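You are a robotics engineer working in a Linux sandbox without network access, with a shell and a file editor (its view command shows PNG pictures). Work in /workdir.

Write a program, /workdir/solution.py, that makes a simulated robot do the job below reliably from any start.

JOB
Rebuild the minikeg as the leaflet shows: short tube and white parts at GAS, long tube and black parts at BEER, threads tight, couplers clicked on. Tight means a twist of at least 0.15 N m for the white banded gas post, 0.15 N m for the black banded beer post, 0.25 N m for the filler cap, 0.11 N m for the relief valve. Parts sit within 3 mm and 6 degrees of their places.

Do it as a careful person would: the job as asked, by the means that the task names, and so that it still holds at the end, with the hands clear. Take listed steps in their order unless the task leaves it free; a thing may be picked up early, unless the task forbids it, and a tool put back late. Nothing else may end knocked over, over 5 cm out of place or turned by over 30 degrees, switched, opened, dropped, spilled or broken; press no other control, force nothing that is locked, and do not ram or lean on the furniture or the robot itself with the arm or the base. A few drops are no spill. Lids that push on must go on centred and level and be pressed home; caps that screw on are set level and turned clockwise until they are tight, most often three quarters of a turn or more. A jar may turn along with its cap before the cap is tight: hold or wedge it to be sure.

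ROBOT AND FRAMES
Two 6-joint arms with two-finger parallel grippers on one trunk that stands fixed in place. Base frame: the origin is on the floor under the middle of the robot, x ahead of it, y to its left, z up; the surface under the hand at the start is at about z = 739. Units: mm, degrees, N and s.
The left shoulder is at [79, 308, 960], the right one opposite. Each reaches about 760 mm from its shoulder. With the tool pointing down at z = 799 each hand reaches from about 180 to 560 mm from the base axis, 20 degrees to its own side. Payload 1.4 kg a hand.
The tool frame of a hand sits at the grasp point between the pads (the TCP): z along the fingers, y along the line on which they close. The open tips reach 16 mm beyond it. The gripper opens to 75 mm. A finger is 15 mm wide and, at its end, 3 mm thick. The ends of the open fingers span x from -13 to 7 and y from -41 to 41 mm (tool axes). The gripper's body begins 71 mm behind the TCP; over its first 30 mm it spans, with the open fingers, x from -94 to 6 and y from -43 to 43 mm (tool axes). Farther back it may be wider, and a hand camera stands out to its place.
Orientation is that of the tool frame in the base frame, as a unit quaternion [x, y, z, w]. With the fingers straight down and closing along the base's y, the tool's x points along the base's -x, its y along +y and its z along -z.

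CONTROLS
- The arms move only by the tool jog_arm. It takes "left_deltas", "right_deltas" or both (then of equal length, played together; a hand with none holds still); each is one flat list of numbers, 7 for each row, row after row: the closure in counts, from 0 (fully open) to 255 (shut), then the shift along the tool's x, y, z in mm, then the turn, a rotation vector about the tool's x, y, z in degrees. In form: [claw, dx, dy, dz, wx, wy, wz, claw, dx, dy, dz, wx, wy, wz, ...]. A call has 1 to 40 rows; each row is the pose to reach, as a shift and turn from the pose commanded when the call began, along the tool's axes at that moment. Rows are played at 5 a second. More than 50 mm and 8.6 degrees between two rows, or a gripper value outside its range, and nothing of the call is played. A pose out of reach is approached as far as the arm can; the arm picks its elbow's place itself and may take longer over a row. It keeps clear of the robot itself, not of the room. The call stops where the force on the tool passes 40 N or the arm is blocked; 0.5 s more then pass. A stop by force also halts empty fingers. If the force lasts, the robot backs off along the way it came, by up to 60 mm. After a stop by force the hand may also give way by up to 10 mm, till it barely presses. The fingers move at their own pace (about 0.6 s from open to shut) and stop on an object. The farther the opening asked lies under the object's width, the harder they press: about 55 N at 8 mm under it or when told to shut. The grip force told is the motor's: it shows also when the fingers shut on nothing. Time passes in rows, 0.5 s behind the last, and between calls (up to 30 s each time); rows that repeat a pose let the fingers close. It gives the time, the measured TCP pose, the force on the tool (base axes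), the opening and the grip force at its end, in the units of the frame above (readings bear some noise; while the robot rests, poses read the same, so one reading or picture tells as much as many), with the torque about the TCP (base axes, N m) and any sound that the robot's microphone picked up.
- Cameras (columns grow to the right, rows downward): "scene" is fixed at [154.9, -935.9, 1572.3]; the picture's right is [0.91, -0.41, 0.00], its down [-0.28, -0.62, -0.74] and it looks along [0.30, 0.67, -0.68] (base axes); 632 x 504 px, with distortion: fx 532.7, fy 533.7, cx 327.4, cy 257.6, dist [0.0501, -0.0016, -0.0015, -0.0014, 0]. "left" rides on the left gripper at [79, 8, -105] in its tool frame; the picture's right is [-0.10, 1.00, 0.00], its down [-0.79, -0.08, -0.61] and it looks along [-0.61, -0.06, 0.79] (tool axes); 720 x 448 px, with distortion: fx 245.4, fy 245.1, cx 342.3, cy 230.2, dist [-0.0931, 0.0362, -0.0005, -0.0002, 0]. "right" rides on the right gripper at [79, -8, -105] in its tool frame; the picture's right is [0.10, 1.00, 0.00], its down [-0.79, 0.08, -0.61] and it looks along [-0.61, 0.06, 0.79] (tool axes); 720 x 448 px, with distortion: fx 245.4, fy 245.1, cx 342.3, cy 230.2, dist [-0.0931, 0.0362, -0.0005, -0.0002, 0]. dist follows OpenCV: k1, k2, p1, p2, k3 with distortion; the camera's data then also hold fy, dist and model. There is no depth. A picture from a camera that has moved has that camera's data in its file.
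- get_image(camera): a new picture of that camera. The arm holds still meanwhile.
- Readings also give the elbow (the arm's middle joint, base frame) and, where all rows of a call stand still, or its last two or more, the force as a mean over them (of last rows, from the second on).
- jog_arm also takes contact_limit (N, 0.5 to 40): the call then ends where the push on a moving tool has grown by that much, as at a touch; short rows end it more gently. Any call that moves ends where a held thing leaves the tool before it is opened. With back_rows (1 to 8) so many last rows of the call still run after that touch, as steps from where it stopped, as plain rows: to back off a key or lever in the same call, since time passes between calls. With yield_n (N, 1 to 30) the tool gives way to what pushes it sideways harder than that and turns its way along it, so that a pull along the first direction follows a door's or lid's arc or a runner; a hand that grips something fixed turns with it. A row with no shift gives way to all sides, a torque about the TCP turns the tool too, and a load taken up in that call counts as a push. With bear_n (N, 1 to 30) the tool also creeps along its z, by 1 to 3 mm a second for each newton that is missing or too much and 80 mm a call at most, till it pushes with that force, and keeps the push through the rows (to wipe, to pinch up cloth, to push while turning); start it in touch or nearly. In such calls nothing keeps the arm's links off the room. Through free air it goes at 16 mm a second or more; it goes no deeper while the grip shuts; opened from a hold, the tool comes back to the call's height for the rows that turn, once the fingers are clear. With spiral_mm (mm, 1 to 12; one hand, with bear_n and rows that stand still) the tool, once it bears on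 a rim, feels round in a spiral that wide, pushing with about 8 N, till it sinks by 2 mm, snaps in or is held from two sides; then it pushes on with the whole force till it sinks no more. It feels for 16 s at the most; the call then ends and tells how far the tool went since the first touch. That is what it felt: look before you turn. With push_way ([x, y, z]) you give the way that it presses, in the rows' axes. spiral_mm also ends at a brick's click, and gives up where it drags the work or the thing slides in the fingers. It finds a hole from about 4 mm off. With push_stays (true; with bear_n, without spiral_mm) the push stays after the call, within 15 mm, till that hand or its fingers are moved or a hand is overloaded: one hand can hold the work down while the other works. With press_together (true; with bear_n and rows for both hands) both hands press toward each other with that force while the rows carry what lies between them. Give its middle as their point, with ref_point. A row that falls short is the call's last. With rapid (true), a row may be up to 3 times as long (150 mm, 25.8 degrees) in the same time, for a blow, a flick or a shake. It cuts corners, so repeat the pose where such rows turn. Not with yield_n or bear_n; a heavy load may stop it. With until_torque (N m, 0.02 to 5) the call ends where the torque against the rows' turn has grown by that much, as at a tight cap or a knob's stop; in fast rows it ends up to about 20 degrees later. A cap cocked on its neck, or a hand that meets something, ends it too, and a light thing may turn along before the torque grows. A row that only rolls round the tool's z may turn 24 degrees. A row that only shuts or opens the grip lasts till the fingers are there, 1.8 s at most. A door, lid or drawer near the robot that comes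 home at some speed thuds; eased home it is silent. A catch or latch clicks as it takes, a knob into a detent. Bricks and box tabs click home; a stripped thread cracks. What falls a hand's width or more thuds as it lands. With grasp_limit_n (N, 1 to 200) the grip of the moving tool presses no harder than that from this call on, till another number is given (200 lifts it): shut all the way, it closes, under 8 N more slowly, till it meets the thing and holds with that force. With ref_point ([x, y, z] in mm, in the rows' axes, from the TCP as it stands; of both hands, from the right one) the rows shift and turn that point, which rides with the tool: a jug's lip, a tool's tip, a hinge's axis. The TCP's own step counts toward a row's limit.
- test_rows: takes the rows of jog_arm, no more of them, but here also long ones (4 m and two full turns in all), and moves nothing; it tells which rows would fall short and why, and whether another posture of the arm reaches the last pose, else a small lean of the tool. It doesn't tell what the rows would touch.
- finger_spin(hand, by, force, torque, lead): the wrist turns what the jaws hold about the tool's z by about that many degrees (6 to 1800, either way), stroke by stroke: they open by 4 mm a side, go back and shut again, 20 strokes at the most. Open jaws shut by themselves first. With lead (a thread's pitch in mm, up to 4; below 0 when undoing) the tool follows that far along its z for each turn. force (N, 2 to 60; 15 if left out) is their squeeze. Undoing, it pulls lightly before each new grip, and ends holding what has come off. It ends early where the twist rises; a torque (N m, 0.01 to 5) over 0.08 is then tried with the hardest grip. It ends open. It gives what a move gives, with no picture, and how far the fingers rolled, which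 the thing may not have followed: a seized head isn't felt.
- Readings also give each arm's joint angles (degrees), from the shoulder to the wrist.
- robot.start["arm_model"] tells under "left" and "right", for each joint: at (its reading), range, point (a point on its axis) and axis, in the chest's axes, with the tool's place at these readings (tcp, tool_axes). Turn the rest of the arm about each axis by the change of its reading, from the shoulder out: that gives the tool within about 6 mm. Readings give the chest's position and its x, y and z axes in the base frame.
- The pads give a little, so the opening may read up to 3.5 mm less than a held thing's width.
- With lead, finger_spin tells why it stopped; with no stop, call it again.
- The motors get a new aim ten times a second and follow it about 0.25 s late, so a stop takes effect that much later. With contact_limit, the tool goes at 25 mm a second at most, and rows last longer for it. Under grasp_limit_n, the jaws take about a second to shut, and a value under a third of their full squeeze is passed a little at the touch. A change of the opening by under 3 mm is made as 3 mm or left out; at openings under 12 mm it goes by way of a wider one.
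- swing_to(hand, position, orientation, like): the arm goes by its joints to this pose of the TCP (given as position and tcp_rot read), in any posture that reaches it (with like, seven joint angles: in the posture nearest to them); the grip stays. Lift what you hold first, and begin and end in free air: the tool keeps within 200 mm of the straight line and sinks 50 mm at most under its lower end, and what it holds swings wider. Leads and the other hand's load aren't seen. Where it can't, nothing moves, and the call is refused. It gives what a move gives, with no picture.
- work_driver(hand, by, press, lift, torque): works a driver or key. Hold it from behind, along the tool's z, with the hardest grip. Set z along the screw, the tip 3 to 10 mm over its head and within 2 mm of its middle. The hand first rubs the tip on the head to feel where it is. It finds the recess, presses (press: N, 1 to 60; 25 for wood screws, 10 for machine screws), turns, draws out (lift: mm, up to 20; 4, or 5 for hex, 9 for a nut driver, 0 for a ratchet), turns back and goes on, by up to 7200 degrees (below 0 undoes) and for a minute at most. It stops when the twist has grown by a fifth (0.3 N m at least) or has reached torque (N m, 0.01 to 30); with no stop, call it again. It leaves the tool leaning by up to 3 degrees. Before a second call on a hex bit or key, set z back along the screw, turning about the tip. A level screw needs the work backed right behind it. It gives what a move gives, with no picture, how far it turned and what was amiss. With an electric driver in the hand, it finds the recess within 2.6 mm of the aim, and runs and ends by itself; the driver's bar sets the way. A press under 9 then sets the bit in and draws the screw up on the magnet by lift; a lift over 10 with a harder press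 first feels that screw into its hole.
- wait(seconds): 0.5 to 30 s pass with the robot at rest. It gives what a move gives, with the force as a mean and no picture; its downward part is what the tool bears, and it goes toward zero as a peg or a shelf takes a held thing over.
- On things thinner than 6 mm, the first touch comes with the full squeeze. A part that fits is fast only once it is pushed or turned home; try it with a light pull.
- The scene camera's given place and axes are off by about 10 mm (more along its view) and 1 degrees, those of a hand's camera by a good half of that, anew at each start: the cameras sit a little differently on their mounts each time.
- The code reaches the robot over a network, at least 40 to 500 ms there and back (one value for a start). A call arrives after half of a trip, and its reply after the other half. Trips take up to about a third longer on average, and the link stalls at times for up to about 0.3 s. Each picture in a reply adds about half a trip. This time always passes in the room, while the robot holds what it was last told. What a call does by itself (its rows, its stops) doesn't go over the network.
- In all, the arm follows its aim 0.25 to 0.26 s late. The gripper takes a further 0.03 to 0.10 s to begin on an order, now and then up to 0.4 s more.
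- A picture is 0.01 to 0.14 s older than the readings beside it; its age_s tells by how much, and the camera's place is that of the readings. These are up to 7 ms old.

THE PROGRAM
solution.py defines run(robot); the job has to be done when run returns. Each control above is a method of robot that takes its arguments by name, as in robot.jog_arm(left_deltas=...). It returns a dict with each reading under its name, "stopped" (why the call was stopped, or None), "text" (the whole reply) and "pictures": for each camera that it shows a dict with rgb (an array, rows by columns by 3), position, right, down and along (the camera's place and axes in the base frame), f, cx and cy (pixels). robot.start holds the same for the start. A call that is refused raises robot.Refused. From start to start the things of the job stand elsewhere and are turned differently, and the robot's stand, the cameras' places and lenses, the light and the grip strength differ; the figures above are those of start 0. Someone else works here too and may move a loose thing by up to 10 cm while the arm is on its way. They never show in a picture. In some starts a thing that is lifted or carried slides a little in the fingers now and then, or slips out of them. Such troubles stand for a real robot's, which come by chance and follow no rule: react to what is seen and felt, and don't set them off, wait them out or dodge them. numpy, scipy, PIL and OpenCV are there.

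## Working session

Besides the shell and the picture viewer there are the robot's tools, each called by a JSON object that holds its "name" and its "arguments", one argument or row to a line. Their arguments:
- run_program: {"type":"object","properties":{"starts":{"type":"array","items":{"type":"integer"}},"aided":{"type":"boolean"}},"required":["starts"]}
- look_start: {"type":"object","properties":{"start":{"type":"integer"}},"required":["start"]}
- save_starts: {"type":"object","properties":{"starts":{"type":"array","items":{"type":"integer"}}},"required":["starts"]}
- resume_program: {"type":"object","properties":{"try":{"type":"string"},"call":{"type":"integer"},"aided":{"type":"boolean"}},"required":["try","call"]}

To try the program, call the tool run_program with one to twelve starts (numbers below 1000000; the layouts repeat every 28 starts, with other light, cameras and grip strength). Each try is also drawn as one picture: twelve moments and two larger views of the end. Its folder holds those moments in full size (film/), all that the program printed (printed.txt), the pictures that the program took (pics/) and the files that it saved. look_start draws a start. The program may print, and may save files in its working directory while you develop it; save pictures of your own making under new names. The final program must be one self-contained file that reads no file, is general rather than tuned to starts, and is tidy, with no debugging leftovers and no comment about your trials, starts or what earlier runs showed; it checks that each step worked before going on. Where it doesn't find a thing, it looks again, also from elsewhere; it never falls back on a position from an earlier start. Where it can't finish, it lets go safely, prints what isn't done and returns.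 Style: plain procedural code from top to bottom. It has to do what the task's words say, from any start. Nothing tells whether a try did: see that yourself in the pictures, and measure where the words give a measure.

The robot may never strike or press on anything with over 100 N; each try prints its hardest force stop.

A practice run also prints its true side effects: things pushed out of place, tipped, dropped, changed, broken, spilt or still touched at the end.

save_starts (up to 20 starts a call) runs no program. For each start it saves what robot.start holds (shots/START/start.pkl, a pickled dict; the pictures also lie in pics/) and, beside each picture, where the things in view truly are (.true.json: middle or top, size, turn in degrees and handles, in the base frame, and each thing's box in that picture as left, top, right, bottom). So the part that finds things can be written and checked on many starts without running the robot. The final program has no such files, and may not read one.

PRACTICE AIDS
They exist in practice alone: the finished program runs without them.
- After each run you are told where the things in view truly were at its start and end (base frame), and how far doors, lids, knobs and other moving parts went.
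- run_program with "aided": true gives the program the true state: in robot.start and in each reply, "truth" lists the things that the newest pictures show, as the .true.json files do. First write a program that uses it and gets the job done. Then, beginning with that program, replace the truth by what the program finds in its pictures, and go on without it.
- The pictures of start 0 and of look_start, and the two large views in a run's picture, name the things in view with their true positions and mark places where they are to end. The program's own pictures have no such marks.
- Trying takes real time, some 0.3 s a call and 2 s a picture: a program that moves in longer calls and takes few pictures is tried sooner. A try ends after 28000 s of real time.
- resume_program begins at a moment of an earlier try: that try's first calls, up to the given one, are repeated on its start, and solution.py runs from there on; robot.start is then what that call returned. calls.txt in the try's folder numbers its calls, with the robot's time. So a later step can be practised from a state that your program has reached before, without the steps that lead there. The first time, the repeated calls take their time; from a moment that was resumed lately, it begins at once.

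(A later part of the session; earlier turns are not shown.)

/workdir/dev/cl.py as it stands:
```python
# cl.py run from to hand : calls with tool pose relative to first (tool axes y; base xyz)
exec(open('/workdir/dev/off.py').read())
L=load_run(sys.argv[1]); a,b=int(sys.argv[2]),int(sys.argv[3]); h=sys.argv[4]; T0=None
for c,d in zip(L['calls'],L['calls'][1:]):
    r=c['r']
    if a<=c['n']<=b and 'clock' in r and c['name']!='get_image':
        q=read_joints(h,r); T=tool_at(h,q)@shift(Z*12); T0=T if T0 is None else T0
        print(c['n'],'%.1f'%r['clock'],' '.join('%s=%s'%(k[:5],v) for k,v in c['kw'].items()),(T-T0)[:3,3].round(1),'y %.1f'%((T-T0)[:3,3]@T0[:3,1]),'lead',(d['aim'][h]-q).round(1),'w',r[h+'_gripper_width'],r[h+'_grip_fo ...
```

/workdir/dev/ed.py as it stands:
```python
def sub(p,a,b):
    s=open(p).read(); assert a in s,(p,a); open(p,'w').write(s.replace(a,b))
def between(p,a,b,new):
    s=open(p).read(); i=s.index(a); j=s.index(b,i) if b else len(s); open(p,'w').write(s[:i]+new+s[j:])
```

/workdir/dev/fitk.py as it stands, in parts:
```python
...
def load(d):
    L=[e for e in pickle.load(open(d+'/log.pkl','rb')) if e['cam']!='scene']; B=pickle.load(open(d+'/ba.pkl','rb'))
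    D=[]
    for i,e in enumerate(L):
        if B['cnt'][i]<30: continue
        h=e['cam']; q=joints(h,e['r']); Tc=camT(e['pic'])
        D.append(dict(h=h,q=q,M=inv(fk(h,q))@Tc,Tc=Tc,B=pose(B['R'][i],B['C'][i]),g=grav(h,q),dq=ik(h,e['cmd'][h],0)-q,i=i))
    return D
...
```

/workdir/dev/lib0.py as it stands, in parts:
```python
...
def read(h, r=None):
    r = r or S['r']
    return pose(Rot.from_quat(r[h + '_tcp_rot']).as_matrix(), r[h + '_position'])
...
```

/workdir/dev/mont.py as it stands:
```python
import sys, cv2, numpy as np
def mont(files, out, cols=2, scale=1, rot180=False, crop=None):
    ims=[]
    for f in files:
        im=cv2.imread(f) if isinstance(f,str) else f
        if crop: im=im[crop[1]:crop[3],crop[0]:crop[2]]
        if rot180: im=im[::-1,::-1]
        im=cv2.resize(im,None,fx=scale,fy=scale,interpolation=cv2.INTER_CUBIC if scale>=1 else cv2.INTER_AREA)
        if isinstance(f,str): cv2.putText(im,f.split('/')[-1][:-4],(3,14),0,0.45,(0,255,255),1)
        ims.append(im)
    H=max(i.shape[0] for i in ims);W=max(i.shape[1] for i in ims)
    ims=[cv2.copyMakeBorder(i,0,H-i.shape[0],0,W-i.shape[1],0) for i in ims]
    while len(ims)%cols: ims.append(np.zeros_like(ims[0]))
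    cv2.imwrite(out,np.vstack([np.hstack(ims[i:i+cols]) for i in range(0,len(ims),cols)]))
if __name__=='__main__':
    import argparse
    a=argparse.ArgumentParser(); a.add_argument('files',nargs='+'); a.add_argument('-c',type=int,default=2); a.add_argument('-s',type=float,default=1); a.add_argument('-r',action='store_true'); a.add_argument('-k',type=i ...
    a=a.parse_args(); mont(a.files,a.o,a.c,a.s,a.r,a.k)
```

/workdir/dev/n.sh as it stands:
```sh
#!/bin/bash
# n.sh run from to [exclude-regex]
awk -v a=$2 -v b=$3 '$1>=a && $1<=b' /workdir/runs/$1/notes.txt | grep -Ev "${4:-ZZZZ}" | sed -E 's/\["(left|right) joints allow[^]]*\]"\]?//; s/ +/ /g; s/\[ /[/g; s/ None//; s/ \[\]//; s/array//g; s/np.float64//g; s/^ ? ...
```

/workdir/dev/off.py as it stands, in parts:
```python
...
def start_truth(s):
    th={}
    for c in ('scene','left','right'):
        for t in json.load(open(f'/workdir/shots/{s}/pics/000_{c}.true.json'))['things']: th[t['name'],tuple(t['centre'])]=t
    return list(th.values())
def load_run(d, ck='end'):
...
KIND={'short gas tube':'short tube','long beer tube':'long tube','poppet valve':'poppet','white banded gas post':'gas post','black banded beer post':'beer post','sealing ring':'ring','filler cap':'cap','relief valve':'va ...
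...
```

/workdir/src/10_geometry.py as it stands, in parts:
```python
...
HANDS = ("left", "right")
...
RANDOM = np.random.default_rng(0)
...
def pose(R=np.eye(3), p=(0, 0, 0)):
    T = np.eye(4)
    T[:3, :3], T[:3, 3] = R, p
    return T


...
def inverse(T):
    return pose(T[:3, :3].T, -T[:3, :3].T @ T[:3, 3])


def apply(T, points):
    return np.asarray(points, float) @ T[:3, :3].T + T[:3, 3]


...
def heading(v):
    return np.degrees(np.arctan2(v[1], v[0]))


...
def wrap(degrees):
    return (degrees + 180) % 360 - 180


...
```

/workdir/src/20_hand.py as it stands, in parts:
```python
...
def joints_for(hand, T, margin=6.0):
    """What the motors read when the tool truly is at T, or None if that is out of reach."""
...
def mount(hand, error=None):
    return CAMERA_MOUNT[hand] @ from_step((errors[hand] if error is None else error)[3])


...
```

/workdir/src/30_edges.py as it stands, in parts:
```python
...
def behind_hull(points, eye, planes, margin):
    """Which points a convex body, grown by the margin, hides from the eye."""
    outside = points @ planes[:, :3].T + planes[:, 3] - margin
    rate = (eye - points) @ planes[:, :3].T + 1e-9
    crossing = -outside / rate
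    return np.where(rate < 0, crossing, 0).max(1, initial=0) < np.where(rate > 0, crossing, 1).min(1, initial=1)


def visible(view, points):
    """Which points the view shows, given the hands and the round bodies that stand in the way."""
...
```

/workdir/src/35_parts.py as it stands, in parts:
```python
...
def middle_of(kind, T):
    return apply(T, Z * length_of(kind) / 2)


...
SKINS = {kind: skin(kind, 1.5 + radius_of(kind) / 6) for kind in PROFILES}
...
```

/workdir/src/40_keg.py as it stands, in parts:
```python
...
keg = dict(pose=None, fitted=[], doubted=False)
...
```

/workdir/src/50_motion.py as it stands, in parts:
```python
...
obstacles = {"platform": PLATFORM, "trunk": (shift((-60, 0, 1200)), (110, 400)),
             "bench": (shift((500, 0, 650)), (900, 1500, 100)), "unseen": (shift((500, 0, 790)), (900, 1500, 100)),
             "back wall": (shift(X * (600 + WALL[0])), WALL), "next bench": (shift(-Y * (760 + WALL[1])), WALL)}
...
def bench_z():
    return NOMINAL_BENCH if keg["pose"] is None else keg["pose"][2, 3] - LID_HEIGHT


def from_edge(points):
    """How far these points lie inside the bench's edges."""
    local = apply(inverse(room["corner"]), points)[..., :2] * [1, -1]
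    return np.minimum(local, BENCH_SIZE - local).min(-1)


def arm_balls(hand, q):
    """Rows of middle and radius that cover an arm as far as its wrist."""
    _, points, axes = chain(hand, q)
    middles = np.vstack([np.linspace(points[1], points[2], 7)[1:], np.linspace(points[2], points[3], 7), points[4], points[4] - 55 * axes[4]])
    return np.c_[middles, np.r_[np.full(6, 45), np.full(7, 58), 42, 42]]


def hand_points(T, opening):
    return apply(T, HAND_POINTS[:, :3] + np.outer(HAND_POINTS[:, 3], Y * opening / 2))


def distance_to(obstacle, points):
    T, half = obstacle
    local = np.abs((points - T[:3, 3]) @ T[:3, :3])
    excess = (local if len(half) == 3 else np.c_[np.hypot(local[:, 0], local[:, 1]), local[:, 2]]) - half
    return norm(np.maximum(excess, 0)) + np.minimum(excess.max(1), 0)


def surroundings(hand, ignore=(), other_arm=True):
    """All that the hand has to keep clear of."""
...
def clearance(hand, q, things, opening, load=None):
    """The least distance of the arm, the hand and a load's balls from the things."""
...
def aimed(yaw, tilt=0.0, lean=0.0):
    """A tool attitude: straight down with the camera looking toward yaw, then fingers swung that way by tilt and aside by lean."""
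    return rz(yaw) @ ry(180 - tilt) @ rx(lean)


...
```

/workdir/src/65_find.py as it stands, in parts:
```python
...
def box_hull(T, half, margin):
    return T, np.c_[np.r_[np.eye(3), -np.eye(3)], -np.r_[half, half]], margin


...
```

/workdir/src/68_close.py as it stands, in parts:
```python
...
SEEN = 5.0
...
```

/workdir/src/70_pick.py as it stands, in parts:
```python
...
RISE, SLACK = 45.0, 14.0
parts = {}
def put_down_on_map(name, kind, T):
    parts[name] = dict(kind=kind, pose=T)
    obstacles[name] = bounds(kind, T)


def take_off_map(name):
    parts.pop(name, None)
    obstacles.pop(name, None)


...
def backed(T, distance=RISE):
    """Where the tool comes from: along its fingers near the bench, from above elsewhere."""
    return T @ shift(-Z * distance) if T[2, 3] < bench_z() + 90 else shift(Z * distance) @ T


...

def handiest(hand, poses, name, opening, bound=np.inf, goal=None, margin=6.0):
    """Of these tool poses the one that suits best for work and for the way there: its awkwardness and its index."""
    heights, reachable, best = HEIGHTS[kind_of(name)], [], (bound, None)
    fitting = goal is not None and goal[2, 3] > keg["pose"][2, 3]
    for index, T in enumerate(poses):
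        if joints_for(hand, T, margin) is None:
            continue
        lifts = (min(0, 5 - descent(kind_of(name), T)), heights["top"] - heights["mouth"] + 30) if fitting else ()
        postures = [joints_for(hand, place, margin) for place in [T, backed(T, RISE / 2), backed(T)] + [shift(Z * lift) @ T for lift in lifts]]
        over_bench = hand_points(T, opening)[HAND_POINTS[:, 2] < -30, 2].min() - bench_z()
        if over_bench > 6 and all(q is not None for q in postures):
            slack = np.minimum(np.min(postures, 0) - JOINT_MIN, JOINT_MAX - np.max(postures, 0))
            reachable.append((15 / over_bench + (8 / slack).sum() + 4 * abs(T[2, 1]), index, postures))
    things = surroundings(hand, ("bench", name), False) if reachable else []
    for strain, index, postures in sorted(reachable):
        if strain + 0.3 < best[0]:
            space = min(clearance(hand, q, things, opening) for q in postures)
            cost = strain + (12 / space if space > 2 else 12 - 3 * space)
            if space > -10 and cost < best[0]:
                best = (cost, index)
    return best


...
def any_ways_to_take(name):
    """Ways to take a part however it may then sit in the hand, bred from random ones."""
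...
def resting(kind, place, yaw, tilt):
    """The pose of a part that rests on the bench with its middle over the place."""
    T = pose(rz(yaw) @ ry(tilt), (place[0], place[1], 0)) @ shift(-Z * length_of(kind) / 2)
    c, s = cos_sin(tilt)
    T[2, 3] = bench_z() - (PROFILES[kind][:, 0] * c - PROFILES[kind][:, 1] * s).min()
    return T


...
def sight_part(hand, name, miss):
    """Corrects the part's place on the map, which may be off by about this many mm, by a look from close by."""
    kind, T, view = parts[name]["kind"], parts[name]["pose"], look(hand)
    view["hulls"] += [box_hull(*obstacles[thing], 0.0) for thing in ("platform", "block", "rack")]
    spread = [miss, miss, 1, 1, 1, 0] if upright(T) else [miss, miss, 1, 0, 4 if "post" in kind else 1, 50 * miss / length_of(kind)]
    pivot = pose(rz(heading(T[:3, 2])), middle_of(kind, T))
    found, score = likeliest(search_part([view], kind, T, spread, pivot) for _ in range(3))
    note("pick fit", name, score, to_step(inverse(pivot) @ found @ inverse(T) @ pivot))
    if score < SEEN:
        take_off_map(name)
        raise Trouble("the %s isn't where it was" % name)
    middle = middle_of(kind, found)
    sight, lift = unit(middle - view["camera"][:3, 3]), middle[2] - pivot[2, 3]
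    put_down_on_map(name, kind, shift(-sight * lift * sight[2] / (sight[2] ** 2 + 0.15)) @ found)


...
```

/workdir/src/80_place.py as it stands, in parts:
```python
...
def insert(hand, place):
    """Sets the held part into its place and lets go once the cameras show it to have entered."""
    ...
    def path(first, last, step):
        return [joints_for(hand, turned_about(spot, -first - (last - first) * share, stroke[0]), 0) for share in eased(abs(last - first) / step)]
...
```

View /workdir/tmp/a.png

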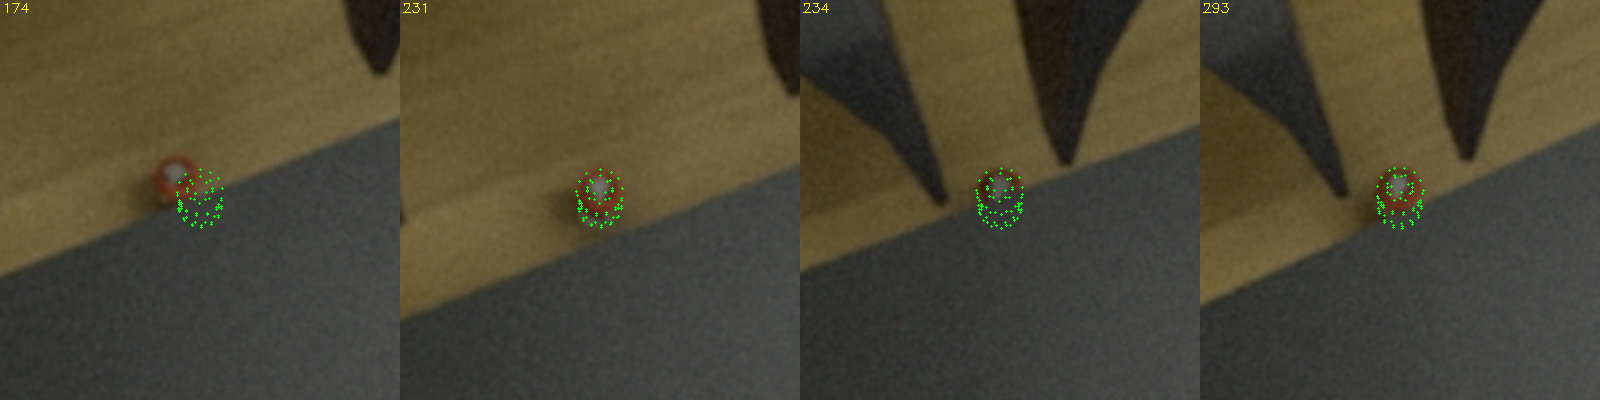

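```bash
cd /workdir && for d in runs/03[78]_* runs/040_*; do echo -n "${d:5} "; sed -n '/CHECKPOINT cap/,/CHECKPOINT in valve/p' $d/notes.txt | grep -E -A4 'lower|felt' | grep -E 'lower|felt|versus' | sed -E 's/ +/ /g; s/\[ /[/g; s/.*lower 29 tip (\[[^]]*\]).*F (\[[^]]*\]).*/L\1F\2/; s/.*felt.*/felt/; s/.*versus valve end (\[[^]]*\]).*/\1/' | head -6 | tr '\n' ' ' ; echo; done; grep -c felt runs/03[78]_*/notes.txt runs/040_*/notes.txt | grep -v ':0' | tr '\n' ' '; python3 dev/cl.py 040_start19 724 737 right
```

```text
037_start0 L[-0.36 0.11 30.64]F[-0.8, -0.9, 4.1] [-0.15 36.08 30.97] 
037_start1 L[0.22 0.01 30.08]F[1.0, 0.1, 2.6] [-0.71 35.68 30.51] 
037_start10 
037_start11 L[0.25 -0.13 30.45]F[-0.9, -2.1, 3.1] [0.03 35.5 30.65] 
037_start12 L[-0.41 0.03 31.75]F[0.1, 0.4, 2.1] [-0.27 35.89 32.08] 
037_start13 L[-1.61 0.45 36. ]F[4.5, -0.6, 3.6] [-0.58 36.72 36.46] felt [-2.54 36.05 36.59] L[-1.56 0.91 36.14]F[1.8, -0.4, 3.3] [-1.61 37.23 37.14] 
037_start14 L[0.49 -0.41 30.55]F[3.9, 0.6, 2.7] [0.07 35.92 30.62] 
037_start9 L[-0.24 -0.56 33.07]F[-0.3, -0.7, 1.9] [0.74 34.83 32.92] 
038_start15 L[0.29 0.09 31.27]F[1.5, 0.5, 1.7] [2.02 35.08 31.56] 
038_start16 L[0.47 0.19 30.73]F[-0.5, 0.5, 1.8] [-0.27 36.74 30.53] 
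038_start17 L[0.63 0.13 34.57]F[-1.5, 0.9, 3.2] [-0.08 36.73 34.16] felt [0.18 36.81 33.52] L[0.62 0.01 32.66]F[0.6, 0.8, 1.1] [-0.08 36.1 30.6 ] 
038_start18 L[-0.33 0.82 31.78]F[0.4, -0.4, 1.3] [-0.71 36.54 31. ] 
038_start19 
038_start20 L[0.49 -0.36 31.58]F[5.5, -3.3, 1.9] [0.33 36.14 30.69] 
038_start21 L[0.07 0.85 30.2 ]F[-0.2, -2.0, 1.8] [0.17 36.36 30.31] 
038_start22 L[0.58 0.11 30.29]F[1.2, 0.6, 3.0] [0.46 36.24 30.62] 
040_start19 L[0.19 0.75 36.11]F[-2.2, -1.0, 7.0] [0.48 36.76 37.36] felt [1.51 37. 36.58] L[0.04 -0.16 34. ]F[0.7, -0.5, 5.0] [-0.11 36.29 34.85] 
040_start23 
040_start24 
040_start25 L[-0.1 -0.14 30.49]F[-0.3, 0.4, 3.0] [0.11 36.26 30.96] 
040_start26 L[0.57 0.29 30.22]F[-0.2, 0.1, 1.5] [-0.23 36.44 30.87] 
040_start27 L[-0.16 0.05 32.17]F[1.1, 0.2, 1.9] [0.32 35.81 31.88] 
040_start5 L[0.15 0.38 31.93]F[-0.4, -0.5, 0.8] [0.33 35.81 32.34] 
040_start8 L[-0.15 0.04 30.59]F[3.5, 0.1, 2.9] [-0.26 35.91 30.91] 
runs/037_start12/notes.txt:1 runs/037_start13/notes.txt:3 runs/038_start17/notes.txt:1 runs/038_start20/notes.txt:2 runs/038_start21/notes.txt:1 runs/040_start19/notes.txt:4 runs/040_start26/notes.txt:1 725 1828.2 right=2 [0. 0. 0.] y 0.0 lead [ 0.1  0.4  0.6 -0.5 -0.9  0.3] w 19.6 41.7 F [-0.8, -1.8, 1.3]  
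726 1829.5 right=2 [0.7 1.1 1.5] y 1.3 lead [ 0.2  0.3  0.3 -0.1 -0.4  0.2] w 19.6 41.6 F [0.7, -0.6, -0.1]  
727 1830.9 right=2 [0.4 0.7 1.5] y 0.8 lead [0.1 0.4 0.2 0.3 0.3 0.3] w 19.6 41.7 F [-1.3, -0.4, -0.1]  
728 1832.2 right=2 [0.5 0.8 1.5] y 0.9 lead [0.1 0.5 0.2 0.4 0.4 0.2] w 19.6 42.3 F [-0.5, -0.1, 0.3]  
729 1833.5 right=2 [0.6 0.6 1.3] y 0.9 lead [0.1 0.5 0.1 0.5 0.6 0.2] w 19.6 41.8 F [-1.2, -0.4, 1.7]  
730 1834.8 right=2 [0.6 0.6 1.3] y 0.9 lead [0.1 0.6 0.1 0.6 0.6 0.1] w 19.6 41.6 F [-1.2, 0.3, 0.6]  
731 1836.1 right=2 [ 0.  -0.6  0.4] y -0.3 lead [0.2 0.4 0.1 0.3 0.5 0. ] w 19.6 42.2 F [-1.8, 0.2, 0.7]  
732 1837.5 right=2 [-0.1 -0.5  0.2] y -0.4 lead [ 0.1  0.3 -0.  -0.3 -0.3  0.1] w 19.6 42.1 F [-3.3, 0.4, -0.5]  
733 1839.7 right=6 [ 0.4  0.8 -2.7] y 0.8 lead [ 0.1  1.4  1.  -1.6  0.4  0.3] w 19.6 41.7 F [-2.2, -1.0, 7.0]  
736 1851.6 right=40 [ 1.3  2.8 -2.8] y 2.8 lead [ 0.8  0.3  0.9 -1.4  0.6  0.2] w 19.4 42.0 F [4.5, -1.5, 4.4]  
737 1854.3 right=9 [ 0.9  1.8 -2.7] y 1.9 lead [ 0.3  0.4  1.  -1.5  0.7  0.3] w 19.4 41.6 F [4.2, -0.1, 3.9]  
```

```bash
cd /workdir && python3 - <<'E'
import sys; sys.path.insert(0,'dev')
from ed import *
sub('src/70_pick.py','def handiest(','''def blind_at(hand, T):
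    """Whether the platform hides the fingertips' goal from the hand's camera on the way to T."""
    platform, planes, margin = box_hull(*obstacles["platform"], 8.0)
    eyes = [(inverse(platform) @ backed(T, distance) @ mount(hand))[:3, 3] for distance in (25, RISE)]
    return behind_hull(np.array(eyes), apply(inverse(platform) @ T, Z * 16), planes, margin).any()


def handiest(''')
sub('src/70_pick.py','''            cost = strain + (12 / space if space > 2 else 12 - 3 * space)
''','''            cost = strain + (12 / space if space > 2 else 12 - 3 * space) + 6 * (goal is None and blind_at(hand, poses[index]))
''')
sub('src/70_pick.py','''    if score < SEEN:
        take_off_map(name)''','''    if score < SEEN and visible(view, apply(T, SKINS[kind][:, :3])).mean() < 0.3:
        return
    if score < SEEN:
        take_off_map(name)''')
E
cat dev/p2.py; W=150 dev/n.sh 037_start10 300 700 'anchor|TRUTH|turned|test|box|versus|at grasp|press|inspect|CHECKPOINT in|stroke' | head -30; grep CHECKPOINT runs/037_start10/notes.txt
```

```text
exec(open('/workdir/dev/off.py').read())
base=dict(obstacles)
GOAL={'short tube':(GAS,15),'long tube':(BEER,15),'poppet':(GAS,17),'poppet2':(BEER,17),'gas post':(GAS,15),'beer post':(BEER,15),'ring':(NECK,23),'cap':(NECK,23),'valve':(NECK,36),'gas coupler':(GAS,41),'beer coupler':(BEER,41)}
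FIT={'gas post':('gas post',GAS,0),'beer post':('beer post',BEER,0),'poppet':('poppet',GAS,10.5),'poppet2':('poppet',BEER,10.5),'cap':('cap',NECK,8.5),'valve':('valve',NECK,28.5),'gas coupler':('gas coupler',GAS,21)}
def setup(s):
    th=start_truth(s); k=[t for t in th if t['name']=='minikeg'][0]
    st=pickle.load(open(f'shots/{s}/start.pkl','rb')); take_readings(st)
    keg['pose']=pose(rz(k['yaw']),np.array(k['centre'])+[0,0,53]); keg['fitted']=[]
    obstacles.clear(); obstacles.update(base); parts.clear(); del obstacles['unseen'],obstacles['back wall']; room['corner']=shift((130,590,bench_z()))
    obstacles['bench']=(shift((500,0,bench_z()-100)),(900,1500,100))
    for t in th:
        if t['name'] in KIND: k=KIND[t['name']]; put_down_on_map(k+('2' if k in parts else ''),k,truth_pose(t,np.eye(4)))
        elif t['name']!='minikeg': obstacles[t['name']]=(pose(rz(t['yaw']),t['centre']),np.array(t['size'])/2)
if __name__=='__main__':
  for s in eval(sys.argv[1]):
    setup(s); out=[]; t=time.time()
    for name,(place,mouth) in GOAL.items():
        if name not in parts: continue
        o=''
        try:
          for k in range(3):
            plan=plan_move(name,parts[name]['pose'],on_keg(place,mouth))
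            if plan['cost']<12: break
            plan=plan_detour(name,on_keg(place,mouth)); o+='D%s%.0f'%(plan['hand'][0],plan['style'][0]); o+='[%.0f]'%clearance(plan['hand'],joints_for(plan['hand'],plan['tool']),surroundings(plan['hand'],('bench',name),False),plan['opening']); put_down_on_map(name,parts[name]['kind'],plan['goal'])
          o+='%s%s/%.0f'%(plan['hand'][0],plan['style'][0],plan['cost'])
        except KeyError: o+='FAIL'
        out.append(o); del obstacles[name]
        if name in FIT: keg['fitted'].append(FIT[name])
    print(s,'%.0fs'%(time.time()-t),' '.join(out),flush=True)
332 CHECKPOINT gas post
332 PLAN beer post (None, np.int64(0), inf) (None, np.int64(0), inf)
332 PLAN beer post (None, np.int64(0), inf) (None, np.int64(0), inf)
332 PLAN beer post (None, np.int64(0), inf) (None, np.int64(0), inf)
332 PLAN beer post (None, np.int64(0), inf) (None, np.int64(0), inf)
332 TROUBLE no way to take the beer post
350 LID beer post 6 -89.97
384 survey 16 [[152. -128. 754.]]
384 survey 16 [[152. -128. 754.]]
384 PLAN beer post (None, np.int64(0), inf) (None, np.int64(0), inf)
384 PLAN beer post (None, np.int64(0), inf) (None, np.int64(0), inf)
384 PLAN beer post (None, np.int64(0), inf) (None, np.int64(0), inf)
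384 PLAN beer post (None, np.int64(0), inf) (None, np.int64(0), inf)
384 TROUBLE no way to take the beer post
402 LID beer post 6 -83.67
436 survey 16 [[152. -127. 754.]]
436 survey 16 [[152. -127. 754.]]
436 PLAN beer post (None, np.int64(0), inf) (None, np.int64(0), inf)
436 PLAN beer post (None, np.int64(0), inf) (None, np.int64(0), inf)
436 PLAN beer post (None, np.int64(0), inf) (None, np.int64(0), inf)
436 PLAN beer post (None, np.int64(0), inf) (None, np.int64(0), inf)
436 TROUBLE no way to take the beer post
454 LID beer post 6 -88.96
488 survey 16 [[146. -130. 754.]]
488 survey 16 [[146. -130. 754.]]
488 PLAN beer post (None, np.int64(0), inf) (None, np.int64(0), inf)
488 PLAN beer post (None, np.int64(0), inf) (None, np.int64(0), inf)
488 PLAN beer post (None, np.int64(0), inf) (None, np.int64(0), inf)
488 PLAN beer post (None, np.int64(0), inf) (None, np.int64(0), inf)
488 TROUBLE no way to take the beer post
  83  161.6 CHECKPOINT survey
 115  246.3 CHECKPOINT in short tube
 115  246.3 CHECKPOINT short tube
 149  311.7 CHECKPOINT in long tube
 149  311.7 CHECKPOINT long tube
 183  373.6 CHECKPOINT in gas poppet
 183  373.6 CHECKPOINT gas poppet
 230  490.8 CHECKPOINT in beer poppet
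 230  490.8 CHECKPOINT beer poppet
 281  585.8 CHECKPOINT in gas post
 332  711.2 CHECKPOINT gas post
 597 1402.5 CHECKPOINT end
```

{"name": "look_start", "arguments": {
  "start": 10
}}

```text
clock: 0.0
left_position: [269.9, 48.7, 997.9]
left_tcp_rot: [0.002, 1.0, 0.0, 0.004]
left_force: [0.8, -0.6, 0.0]
left_torque: [-0.01, -0.04, 0.04]
left_gripper_width: 75.0
left_grip_force: 0.0
left_joint angles: [44.9, 18.8, 0.0, 78.4, 82.4, 90.4, 44.7]
left_elbow: [135.1, 226.0, 1210.1]
right_position: [345.3, -252.3, 996.9]
right_tcp_rot: [-0.001, 1.0, 0.004, 0.002]
right_force: [-0.3, -0.2, 0.6]
right_torque: [0.0, -0.04, -0.02]
right_gripper_width: 75.0
right_grip_force: 0.1
right_joint angles: [8.1, 13.2, 0.0, 85.9, 80.6, 89.5, 8.0]
right_elbow: [138.9, -289.0, 1217.0]
chest position: [-0.1, -0.2, 959.9]
chest axes: [[1.0, -0.0004, 0.0], [0.0004, 1.0, 0.0], [0.0, 0.0, 1.0]]
head pan, tilt: [-24.4, 58.3]
pictures: runs/041_start10/pics/000_scene.png, runs/041_start10/pics/000_right.png, runs/041_start10/pics/000_left.png
```

View /workdir/runs/041_start10/pics/000_scene.png

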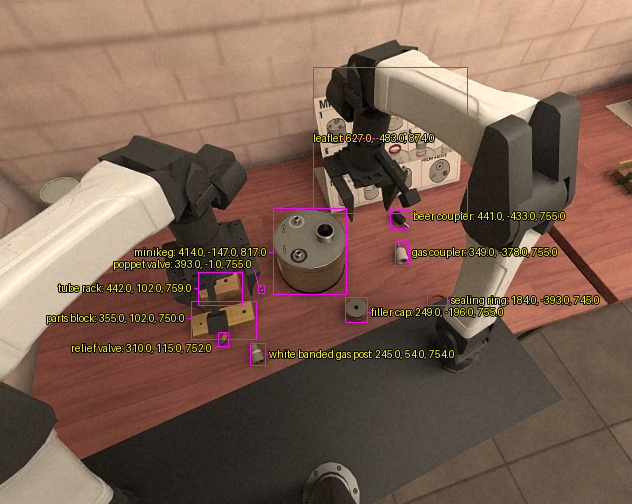

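View /workdir/runs/041_start10/pics/000_right.png

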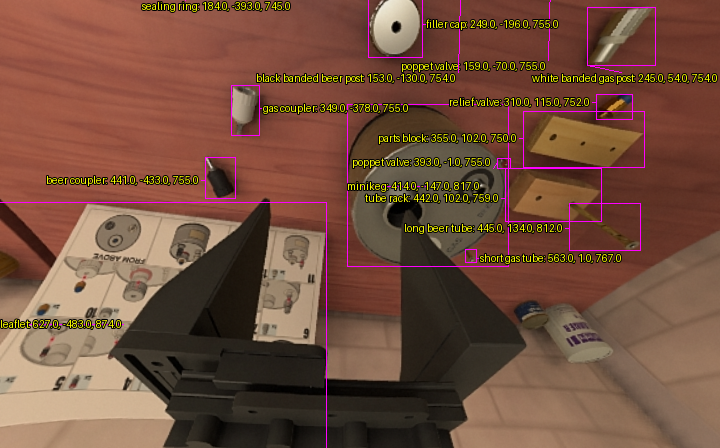

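{"name": "save_starts", "arguments": {
  "starts": [38,66,47,75]
}}

```text
shots/38: start.pkl, pics/000_scene.true.json, pics/000_right.true.json, pics/000_left.true.json
shots/66: start.pkl, pics/000_scene.true.json, pics/000_right.true.json, pics/000_left.true.json
shots/47: start.pkl, pics/000_scene.true.json, pics/000_right.true.json, pics/000_left.true.json
shots/75: start.pkl, pics/000_scene.true.json, pics/000_right.true.json, pics/000_left.true.json
```

```bash
cd /workdir && cat > dev/q10.py <<'E'
exec(open('/workdir/dev/off.py').read())
for s in (10,38,66,19,47,75,0,28):
    d=pickle.load(open(f'/workdir/shots/{s}/start.pkl','rb'))
    print(s,[(t['name'][:9],t['centre'],t['yaw']) for t in start_truth(s) if 'beer post' in t['name'] or 'keg' in t['name']],d['left_joint angles'])
E
python3 dev/q10.py
```

```text
10 [('minikeg', [414.0, -147.0, 817.0], 162.0), ('black ban', [153.0, -130.0, 754.0], 115.0)] [44.9, 18.8, 0.0, 78.4, 82.4, 90.4, 44.7]
38 [('minikeg', [414.0, -147.0, 813.0], 162.0), ('black ban', [153.0, -130.0, 750.0], 115.0)] [46.2, 21.4, 0.0, 75.8, 82.4, 90.4, 46.0]
66 [('minikeg', [530.0, -9.0, 824.0], 162.0), ('black ban', [269.0, 8.0, 760.0], 115.0)] [28.6, 11.8, 0.0, 86.1, 81.9, 89.8, 28.6]
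19 [('minikeg', [245.0, -102.0, 807.0], 20.0), ('black ban', [446.0, -18.0, 744.0], 0.0)] [0.5, -51.2, 0.0, 163.4, 27.2, 91.2, -16.0]
47 [('minikeg', [341.0, -3.0, 812.0], 20.0), ('black ban', [547.0, 82.0, 748.0], 0.0)] [32.2, 17.6, 0.0, 81.6, 80.8, 90.4, 31.9]
75 [('minikeg', [245.0, -102.0, 807.0], 20.0), ('black ban', [446.0, -18.0, 744.0], 0.0)] [0.5, -51.2, 0.0, 163.4, 27.2, 91.2, -16.0]
0 [('minikeg', [308.0, -129.0, 815.0], -174.0), ('black ban', [464.0, 301.0, 752.0], -51.0)] [-22.3, 6.0, 0.0, 95.6, 78.4, 90.8, -22.1]
28 [('minikeg', [308.0, -129.0, 814.0], -174.0), ('black ban', [464.0, 301.0, 751.0], -51.0)] [43.4, 15.5, 0.0, 83.6, 80.6, 90.4, 43.2]
```

{"name": "save_starts", "arguments": {
  "starts": [100,101,102,103,104,105,106,107,108,109,110,111,112,113,114,115,116,117,118,119]
}}

```text
shots/100: start.pkl, pics/000_scene.true.json, pics/000_right.true.json, pics/000_left.true.json
shots/101: start.pkl, pics/000_scene.true.json, pics/000_right.true.json, pics/000_left.true.json
shots/102: start.pkl, pics/000_scene.true.json, pics/000_right.true.json, pics/000_left.true.json
shots/103: start.pkl, pics/000_scene.true.json, pics/000_right.true.json, pics/000_left.true.json
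shots/104: start.pkl, pics/000_scene.true.json, pics/000_right.true.json, pics/000_left.true.json
shots/105: start.pkl, pics/000_scene.true.json, pics/000_right.true.json, pics/000_left.true.json
shots/106: start.pkl, pics/000_scene.true.json, pics/000_right.true.json, pics/000_left.true.json
shots/107: start.pkl, pics/000_scene.true.json, pics/000_right.true.json, pics/000_left.true.json
shots/108: start.pkl, pics/000_scene.true.json, pics/000_right.true.json, pics/000_left.true.json
shots/109: start.pkl, pics/000_scene.true.json, pics/000_right.true.json, pics/000_left.true.json
shots/110: start.pkl, pics/000_scene.true.json, pics/000_right.true.json, pics/000_left.true.json
shots/111: start.pkl, pics/000_scene.true.json, pics/000_right.true.json, pics/000_left.true.json
shots/112: start.pkl, pics/000_scene.true.json, pics/000_right.true.json, pics/000_left.true.json
shots/113: start.pkl, pics/000_scene.true.json, pics/000_right.true.json, pics/000_left.true.json
shots/114: start.pkl, pics/000_scene.true.json, pics/000_right.true.json, pics/000_left.true.json
shots/115: start.pkl, pics/000_scene.true.json, pics/000_right.true.json, pics/000_left.true.json
shots/116: start.pkl, pics/000_scene.true.json, pics/000_right.true.json, pics/000_left.true.json
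shots/117: start.pkl, pics/000_scene.true.json, pics/000_right.true.json, pics/000_left.true.json
shots/118: start.pkl, pics/000_scene.true.json, pics/000_right.true.json, pics/000_left.true.json
shots/119: start.pkl, pics/000_scene.true.json, pics/000_right.true.json, pics/000_left.true.json
```

{"name": "save_starts", "arguments": {
  "starts": [120,121,122,123,124,125,126,127,128,129,130,131,132,133,134,135,136,137,138,139]
}}

```text
shots/120: start.pkl, pics/000_scene.true.json, pics/000_right.true.json, pics/000_left.true.json
shots/121: start.pkl, pics/000_scene.true.json, pics/000_right.true.json, pics/000_left.true.json
shots/122: start.pkl, pics/000_scene.true.json, pics/000_right.true.json, pics/000_left.true.json
shots/123: start.pkl, pics/000_scene.true.json, pics/000_right.true.json, pics/000_left.true.json
shots/124: start.pkl, pics/000_scene.true.json, pics/000_right.true.json, pics/000_left.true.json
shots/125: start.pkl, pics/000_scene.true.json, pics/000_right.true.json, pics/000_left.true.json
shots/126: start.pkl, pics/000_scene.true.json, pics/000_right.true.json, pics/000_left.true.json
shots/127: start.pkl, pics/000_scene.true.json, pics/000_right.true.json, pics/000_left.true.json
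shots/128: start.pkl, pics/000_scene.true.json, pics/000_right.true.json, pics/000_left.true.json
shots/129: start.pkl, pics/000_scene.true.json, pics/000_right.true.json, pics/000_left.true.json
shots/130: start.pkl, pics/000_scene.true.json, pics/000_right.true.json, pics/000_left.true.json
shots/131: start.pkl, pics/000_scene.true.json, pics/000_right.true.json, pics/000_left.true.json
shots/132: start.pkl, pics/000_scene.true.json, pics/000_right.true.json, pics/000_left.true.json
shots/133: start.pkl, pics/000_scene.true.json, pics/000_right.true.json, pics/000_left.true.json
shots/134: start.pkl, pics/000_scene.true.json, pics/000_right.true.json, pics/000_left.true.json
shots/135: start.pkl, pics/000_scene.true.json, pics/000_right.true.json, pics/000_left.true.json
shots/136: start.pkl, pics/000_scene.true.json, pics/000_right.true.json, pics/000_left.true.json
shots/137: start.pkl, pics/000_scene.true.json, pics/000_right.true.json, pics/000_left.true.json
shots/138: start.pkl, pics/000_scene.true.json, pics/000_right.true.json, pics/000_left.true.json
shots/139: start.pkl, pics/000_scene.true.json, pics/000_right.true.json, pics/000_left.true.json
```

{"name": "save_starts", "arguments": {
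  "starts": [140,141,142,143,144,145,146,147,148,149,150,151,152,153,154,155,156,157,158,159]
}}

```text
shots/140: start.pkl, pics/000_scene.true.json, pics/000_right.true.json, pics/000_left.true.json
shots/141: start.pkl, pics/000_scene.true.json, pics/000_right.true.json, pics/000_left.true.json
shots/142: start.pkl, pics/000_scene.true.json, pics/000_right.true.json, pics/000_left.true.json
shots/143: start.pkl, pics/000_scene.true.json, pics/000_right.true.json, pics/000_left.true.json
shots/144: start.pkl, pics/000_scene.true.json, pics/000_right.true.json, pics/000_left.true.json
shots/145: start.pkl, pics/000_scene.true.json, pics/000_right.true.json, pics/000_left.true.json
shots/146: start.pkl, pics/000_scene.true.json, pics/000_right.true.json, pics/000_left.true.json
shots/147: start.pkl, pics/000_scene.true.json, pics/000_right.true.json, pics/000_left.true.json
shots/148: start.pkl, pics/000_scene.true.json, pics/000_right.true.json, pics/000_left.true.json
shots/149: start.pkl, pics/000_scene.true.json, pics/000_right.true.json, pics/000_left.true.json
shots/150: start.pkl, pics/000_scene.true.json, pics/000_right.true.json, pics/000_left.true.json
shots/151: start.pkl, pics/000_scene.true.json, pics/000_right.true.json, pics/000_left.true.json
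shots/152: start.pkl, pics/000_scene.true.json, pics/000_right.true.json, pics/000_left.true.json
shots/153: start.pkl, pics/000_scene.true.json, pics/000_right.true.json, pics/000_left.true.json
shots/154: start.pkl, pics/000_scene.true.json, pics/000_right.true.json, pics/000_left.true.json
shots/155: start.pkl, pics/000_scene.true.json, pics/000_right.true.json, pics/000_left.true.json
shots/156: start.pkl, pics/000_scene.true.json, pics/000_right.true.json, pics/000_left.true.json
shots/157: start.pkl, pics/000_scene.true.json, pics/000_right.true.json, pics/000_left.true.json
shots/158: start.pkl, pics/000_scene.true.json, pics/000_right.true.json, pics/000_left.true.json
shots/159: start.pkl, pics/000_scene.true.json, pics/000_right.true.json, pics/000_left.true.json
```

{"name": "save_starts", "arguments": {
  "starts": [160,161,162,163,164,165,166,167,168,169,170,171,172,173,174,175,176,177,178,179]
}}

```text
shots/160: start.pkl, pics/000_scene.true.json, pics/000_right.true.json, pics/000_left.true.json
shots/161: start.pkl, pics/000_scene.true.json, pics/000_right.true.json, pics/000_left.true.json
shots/162: start.pkl, pics/000_scene.true.json, pics/000_right.true.json, pics/000_left.true.json
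shots/163: start.pkl, pics/000_scene.true.json, pics/000_right.true.json, pics/000_left.true.json
shots/164: start.pkl, pics/000_scene.true.json, pics/000_right.true.json, pics/000_left.true.json
shots/165: start.pkl, pics/000_scene.true.json, pics/000_right.true.json, pics/000_left.true.json
shots/166: start.pkl, pics/000_scene.true.json, pics/000_right.true.json, pics/000_left.true.json
shots/167: start.pkl, pics/000_scene.true.json, pics/000_right.true.json, pics/000_left.true.json
shots/168: start.pkl, pics/000_scene.true.json, pics/000_right.true.json, pics/000_left.true.json
shots/169: start.pkl, pics/000_scene.true.json, pics/000_right.true.json, pics/000_left.true.json
shots/170: start.pkl, pics/000_scene.true.json, pics/000_right.true.json, pics/000_left.true.json
shots/171: start.pkl, pics/000_scene.true.json, pics/000_right.true.json, pics/000_left.true.json
shots/172: start.pkl, pics/000_scene.true.json, pics/000_right.true.json, pics/000_left.true.json
shots/173: start.pkl, pics/000_scene.true.json, pics/000_right.true.json, pics/000_left.true.json
shots/174: start.pkl, pics/000_scene.true.json, pics/000_right.true.json, pics/000_left.true.json
shots/175: start.pkl, pics/000_scene.true.json, pics/000_right.true.json, pics/000_left.true.json
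shots/176: start.pkl, pics/000_scene.true.json, pics/000_right.true.json, pics/000_left.true.json
shots/177: start.pkl, pics/000_scene.true.json, pics/000_right.true.json, pics/000_left.true.json
shots/178: start.pkl, pics/000_scene.true.json, pics/000_right.true.json, pics/000_left.true.json
shots/179: start.pkl, pics/000_scene.true.json, pics/000_right.true.json, pics/000_left.true.json
```

```bash
cd /workdir && cat > dev/q10.py <<'E'
exec(open('/workdir/dev/off.py').read())
S=sorted(map(int,os.listdir('/workdir/shots')))
for l in range(28):
    o=[]
    for s in S:
        if s%28==l:
            d=pickle.load(open(f'/workdir/shots/{s}/start.pkl','rb')); th=start_truth(s)
            k=[t for t in th if 'keg' in t['name']][0]
            if s==l: k0=k; P=np.array([t['centre'] for t in th if t['name'] in KIND]); o.append('keg %d,%d x%d..%d y%d..%d |'%(*k['centre'][:2],P[:,0].min(),P[:,0].max(),P[:,1].min(),P[:,1].max()))
            else: o.append('%d:(%d,%d%s)%s'%(s,*np.subtract(k['centre'],k0['centre'])[:2],',%d'%wrap(k['yaw']-k0['yaw']) if k['yaw']!=k0['yaw'] else '','F' if min(d['left_joint angles'][1],d['right_joint angles'][1])<-10 else ''))
    print(l,*o)
E
python3 dev/q10.py
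```

```text
0 keg 308,-129 x291..626 y-378..301 | 28:(0,0) 112:(0,0) 140:(0,0) 168:(0,0)
1 keg 434,-54 x244..651 y-283..325 | 29:(0,0) 113:(0,0) 141:(0,0) 169:(0,0)
2 keg 464,-161 x291..683 y-537..149 | 114:(0,0) 142:(0,0) 170:(0,0)
3 keg 359,-60 x194..579 y-374..382 | 115:(0,0) 143:(0,0) 171:(0,0)
4 keg 319,79 x187..587 y-296..363 | 116:(0,0) 144:(0,0) 172:(0,0)
5 keg 380,2 x263..593 y-337..358 | 117:(0,0) 145:(0,0) 173:(0,0)
6 keg 344,-79 x200..626 y-424..335 | 118:(0,0) 146:(0,0) 174:(0,0)
7 keg 315,-117 x180..558 y-464..225 | 119:(0,0) 147:(0,0) 175:(0,0)
8 keg 388,-68 x200..518 y-453..346 | 120:(0,0) 148:(0,0) 176:(0,0)
9 keg 388,-60 x282..687 y-298..276 | 121:(0,0) 149:(0,0) 177:(0,0)
10 keg 414,-147 x153..563 y-433..134 | 38:(0,0) 66:(116,138) 122:(116,138) 150:(116,138) 178:(0,0)
11 keg 412,-186 x390..731 y-587..122 | 123:(0,0) 151:(0,0) 179:(0,0)
12 keg 397,-38 x346..716 y-392..366 | 124:(0,0) 152:(0,0)
13 keg 477,-109 x303..736 y-520..180 | 125:(0,0) 153:(0,0)
14 keg 409,25 x225..629 y-272..310 | 126:(0,0) 154:(0,0)
15 keg 468,-76 x321..658 y-504..243 | 127:(0,0) 155:(0,0)
16 keg 422,-173 x368..661 y-531..210 | 100:(0,0) 128:(0,0) 156:(0,0)
17 keg 465,16 x292..635 y-468..370 | 101:(0,0) 129:(0,0) 157:(0,0)
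18 keg 380,-159 x295..682 y-426..205 | 102:(0,0) 130:(0,0) 158:(0,0)
19 keg 245,-102 x256..517 y-461..256 | 47:(96,99) 75:(0,0)F 103:(146,149) 131:(146,149) 159:(0,0)F
20 keg 329,-132 x248..549 y-307..293 | 104:(0,0) 132:(0,0) 160:(0,0)
21 keg 476,-34 x248..611 y-355..278 | 105:(0,0) 133:(0,0) 161:(0,0)
22 keg 400,15 x357..659 y-376..407 | 106:(0,1) 134:(0,0) 162:(0,0)
23 keg 486,-141 x302..661 y-495..153 | 107:(0,0) 135:(0,0) 163:(0,0)
24 keg 380,20 x225..627 y-282..432 | 108:(0,0) 136:(0,0) 164:(0,0)
25 keg 411,-130 x228..605 y-560..248 | 109:(0,0) 137:(0,0) 165:(0,0)
26 keg 395,-100 x310..653 y-436..285 | 110:(0,0) 138:(0,0) 166:(0,0)
27 keg 449,-28 x285..673 y-393..315 | 111:(0,0) 139:(0,0) 167:(0,0)
```

```bash
cd /workdir && cat > dev/q11.py <<'E'
exec(open('/workdir/dev/off.py').read())
L=load_run('037_start10','gas post'); keg['doubted']=False
name='beer post'; T=parts[name]['pose']; m=middle_of(name,T); print(m,bench_z(),heading(T[:3,2]),obstacles['platform'][0][:3,3],from_edge(m))
res=[]
for hand in HANDS:
  things=surroundings(hand,('bench',name),False)
  for k in range(15000):
    R=aimed(RANDOM.uniform(0,360),RANDOM.uniform(-80,80),RANDOM.uniform(-75,75))
    tip=m+[-16,0,0]; P=pose(R,tip-R@[-3,0,16]); q=joints_for(hand,P)
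    if q is None: continue
    hp=hand_points(P,0)
    if hp[:,2].min()<bench_z()+4: continue
    c=clearance(hand,q,things,0)
    if c>0: res.append((c,hand,distance_to(obstacles[name],hp).min(),R[:,2],R[:,1],q))
print(len(res))
for r in sorted(res,key=lambda r:-r[0])[:14]: print('%.1f'%r[0],r[1],'%.1f'%r[2],*r[3:])
for r in sorted(res,key=lambda r:-r[2])[:5]: print('%.1f'%r[0],r[1],'%.1f'%r[2],*r[3:])
take_off_map('cap'); print([(w['cost'],w['hand'],w['style']) for w in any_ways_to_take(name)[:3]])
E
python3 dev/q11.py
```

```text
[ 150.83 -128.67  754.36] 741.4651340117381 112.96206734028834 [ 32.9    0.   829.26] 48.455699545424594
0
[]
```

```bash
cd /workdir && cat > dev/q11.py <<'E'
exec(open('/workdir/dev/off.py').read())
L=load_run('037_start10','gas post'); keg['doubted']=False
name='beer post'; T=parts[name]['pose']; m=middle_of(name,T)
from scipy.optimize import differential_evolution
take_off_map('cap')
for off in ([-16,0,0],[-10,0,9],[0,0,13],[8,-20,0],[0,-25,0],[-8,25,0]):
 for hand in HANDS:
  things=surroundings(hand,('bench',name),False)
  def f(x,show=False):
    R=aimed(*x); P=pose(R,m+off-R@[-3,0,16]); q=joints_for(hand,P)
    if q is None: return 100
    hp=hand_points(P,0); c=clearance(hand,q,things,0)
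    if show:
        arm=arm_balls(hand,q)
        print(off,hand,'%.1f'%c,R[:,2],R[:,1],q.round(),{n:round(d) for n,t in list(obstacles.items())+[('keg',things[-1])] for d in [min(distance_to(t,hp).min(),(distance_to(t,arm[3:,:3])-arm[3:,3]).min())] if d<25})
    return -min(c,hp[:,2].min()-bench_z()+5)
  r=differential_evolution(f,[(0,360),(-90,90),(-75,75)],popsize=40,maxiter=25,polish=False,seed=1); f(r.x,True)
E
python3 dev/q11.py
```

```text
[-16, 0, 0] left -17.0 [-0.71 -0.63 -0.31] [ 0.45 -0.06 -0.89] [-57.  57. 103.  -7.  74.  -6.] {'platform': 0, 'bench': -5, 'beer post': -9, 'keg': -14}
[-16, 0, 0] right 3.9 [-0.87 -0.14 -0.47] [-0.49  0.08  0.87] [ 46.  62.  98.  78. -32. -64.] {'platform': 9, 'bench': -1, 'beer post': -10, 'keg': 4}
[-10, 0, 9] left -9.8 [-0.67 -0.68 -0.3 ] [ 0.41 -0.01 -0.91] [-56.  55. 107. -16.  73. -16.] {'platform': 4, 'bench': 3, 'beer post': -5, 'keg': -9}
[-10, 0, 9] right 3.9 [-0.87 -0.18 -0.46] [-0.49  0.12  0.87] [ 46.  63.  95.  82. -30. -62.] {'platform': 9, 'bench': 2, 'beer post': -7, 'keg': 9}
[0, 0, 13] left -0.7 [-0.6  -0.76 -0.24] [ 0.48 -0.1  -0.87] [-54.  55. 115. -40.  73. -24.] {'platform': 6, 'bench': -3, 'beer post': -6, 'keg': 14}
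[0, 0, 13] right 4.8 [-0.82 -0.19 -0.54] [-0.56  0.11  0.82] [ 46.  59.  96.  79. -28. -59.] {'platform': 11, 'bench': 13, 'beer post': -4, 'keg': 9}
[8, -20, 0] left 3.0 [-0.64 -0.16 -0.75] [ 0.76  0.   -0.65] [-64.  77.  38.  74.  44.  27.] {'platform': 10, 'bench': 10, 'beer post': -7, 'keg': 6}
[8, -20, 0] right 11.9 [-0.7  -0.23 -0.67] [-0.71  0.21  0.67] [ 45.  52. 105.  68. -20. -48.] {'platform': 16, 'bench': 7, 'beer post': -7, 'keg': 12}
[0, -25, 0] left -2.9 [-0.71 -0.18 -0.68] [ 0.69 -0.04 -0.72] [-64.  81.  32.  78.  50.  30.] {'platform': 10, 'bench': 9, 'beer post': -4, 'keg': -3}
[0, -25, 0] right 2.0 [-0.56 -0.4  -0.73] [-0.31  0.91 -0.26] [ 44.  52. 108.  64.  -7.  27.] {'platform': 7, 'bench': -2, 'beer post': 0, 'keg': 9}
[-8, 25, 0] left -9.3 [-0.77 -0.23 -0.59] [-0.62  0.45  0.64] [ -55.   61.   88.   54.   54. -112.] {'platform': 10, 'bench': -15, 'beer post': -2, 'keg': -8}
[-8, 25, 0] right 9.9 [-0.89 -0.08 -0.46] [-0.46  0.01  0.89] [ 46.  64.  92.  81. -36. -68.] {'platform': 17, 'bench': 5, 'beer post': -3, 'keg': 10}
```

```bash
cd /workdir && cat > dev/q12.py <<'E'
exec(open('/workdir/dev/off.py').read())
L=load_run('037_start10','gas post'); keg['doubted']=False
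name='beer post'; take_off_map('cap')
for x,y,yaw in eval(sys.argv[1]):
    put_down_on_map(name,name,resting(name,(x,y),yaw,90)); t=time.time(); w=any_ways_to_take(name)
    print(x,y,yaw,'%.0fs'%(time.time()-t),[(round(v['cost']),v['hand'],v['style'].round()) for v in w[:1]],flush=True)
E
python3 dev/q12.py "[(160,-129,113),(170,-129,113),(180,-129,113),(151,-129,0),(151,-129,45),(151,-129,80),(151,-129,150)]" > tmp/o1 & python3 dev/q12.py "[(151,-110,113),(151,-90,113),(151,-60,113),(151,-160,113),(151,-200,113),(190,-129,113),(220,-129,113)]" > tmp/o2; wait; cat tmp/o1 tmp/o2
```

```text
160 -129 113 44s []
170 -129 113 37s [(13, 'right', array([15.,  4., -8.,  3.,  1.,  3.]))]
180 -129 113 21s [(10, 'right', array([17.,  5., -1.,  2., -3., -0.]))]
151 -129 0 17s []
151 -129 45 19s []
151 -129 80 20s []
151 -129 150 18s []
151 -110 113 20s []
151 -90 113 34s []
151 -60 113 52s [(20, 'right', array([ 15., -23.,   5.,   5.,   6.,  -0.]))]
151 -160 113 17s []
151 -200 113 14s []
190 -129 113 9s [(8, 'right', array([126., -11.,   1.,   2.,  -1.,   4.]))]
220 -129 113 2s [(4, 'left', array([-70.,  -5.,  -1.,  -1.,   0.,   1.]))]
```

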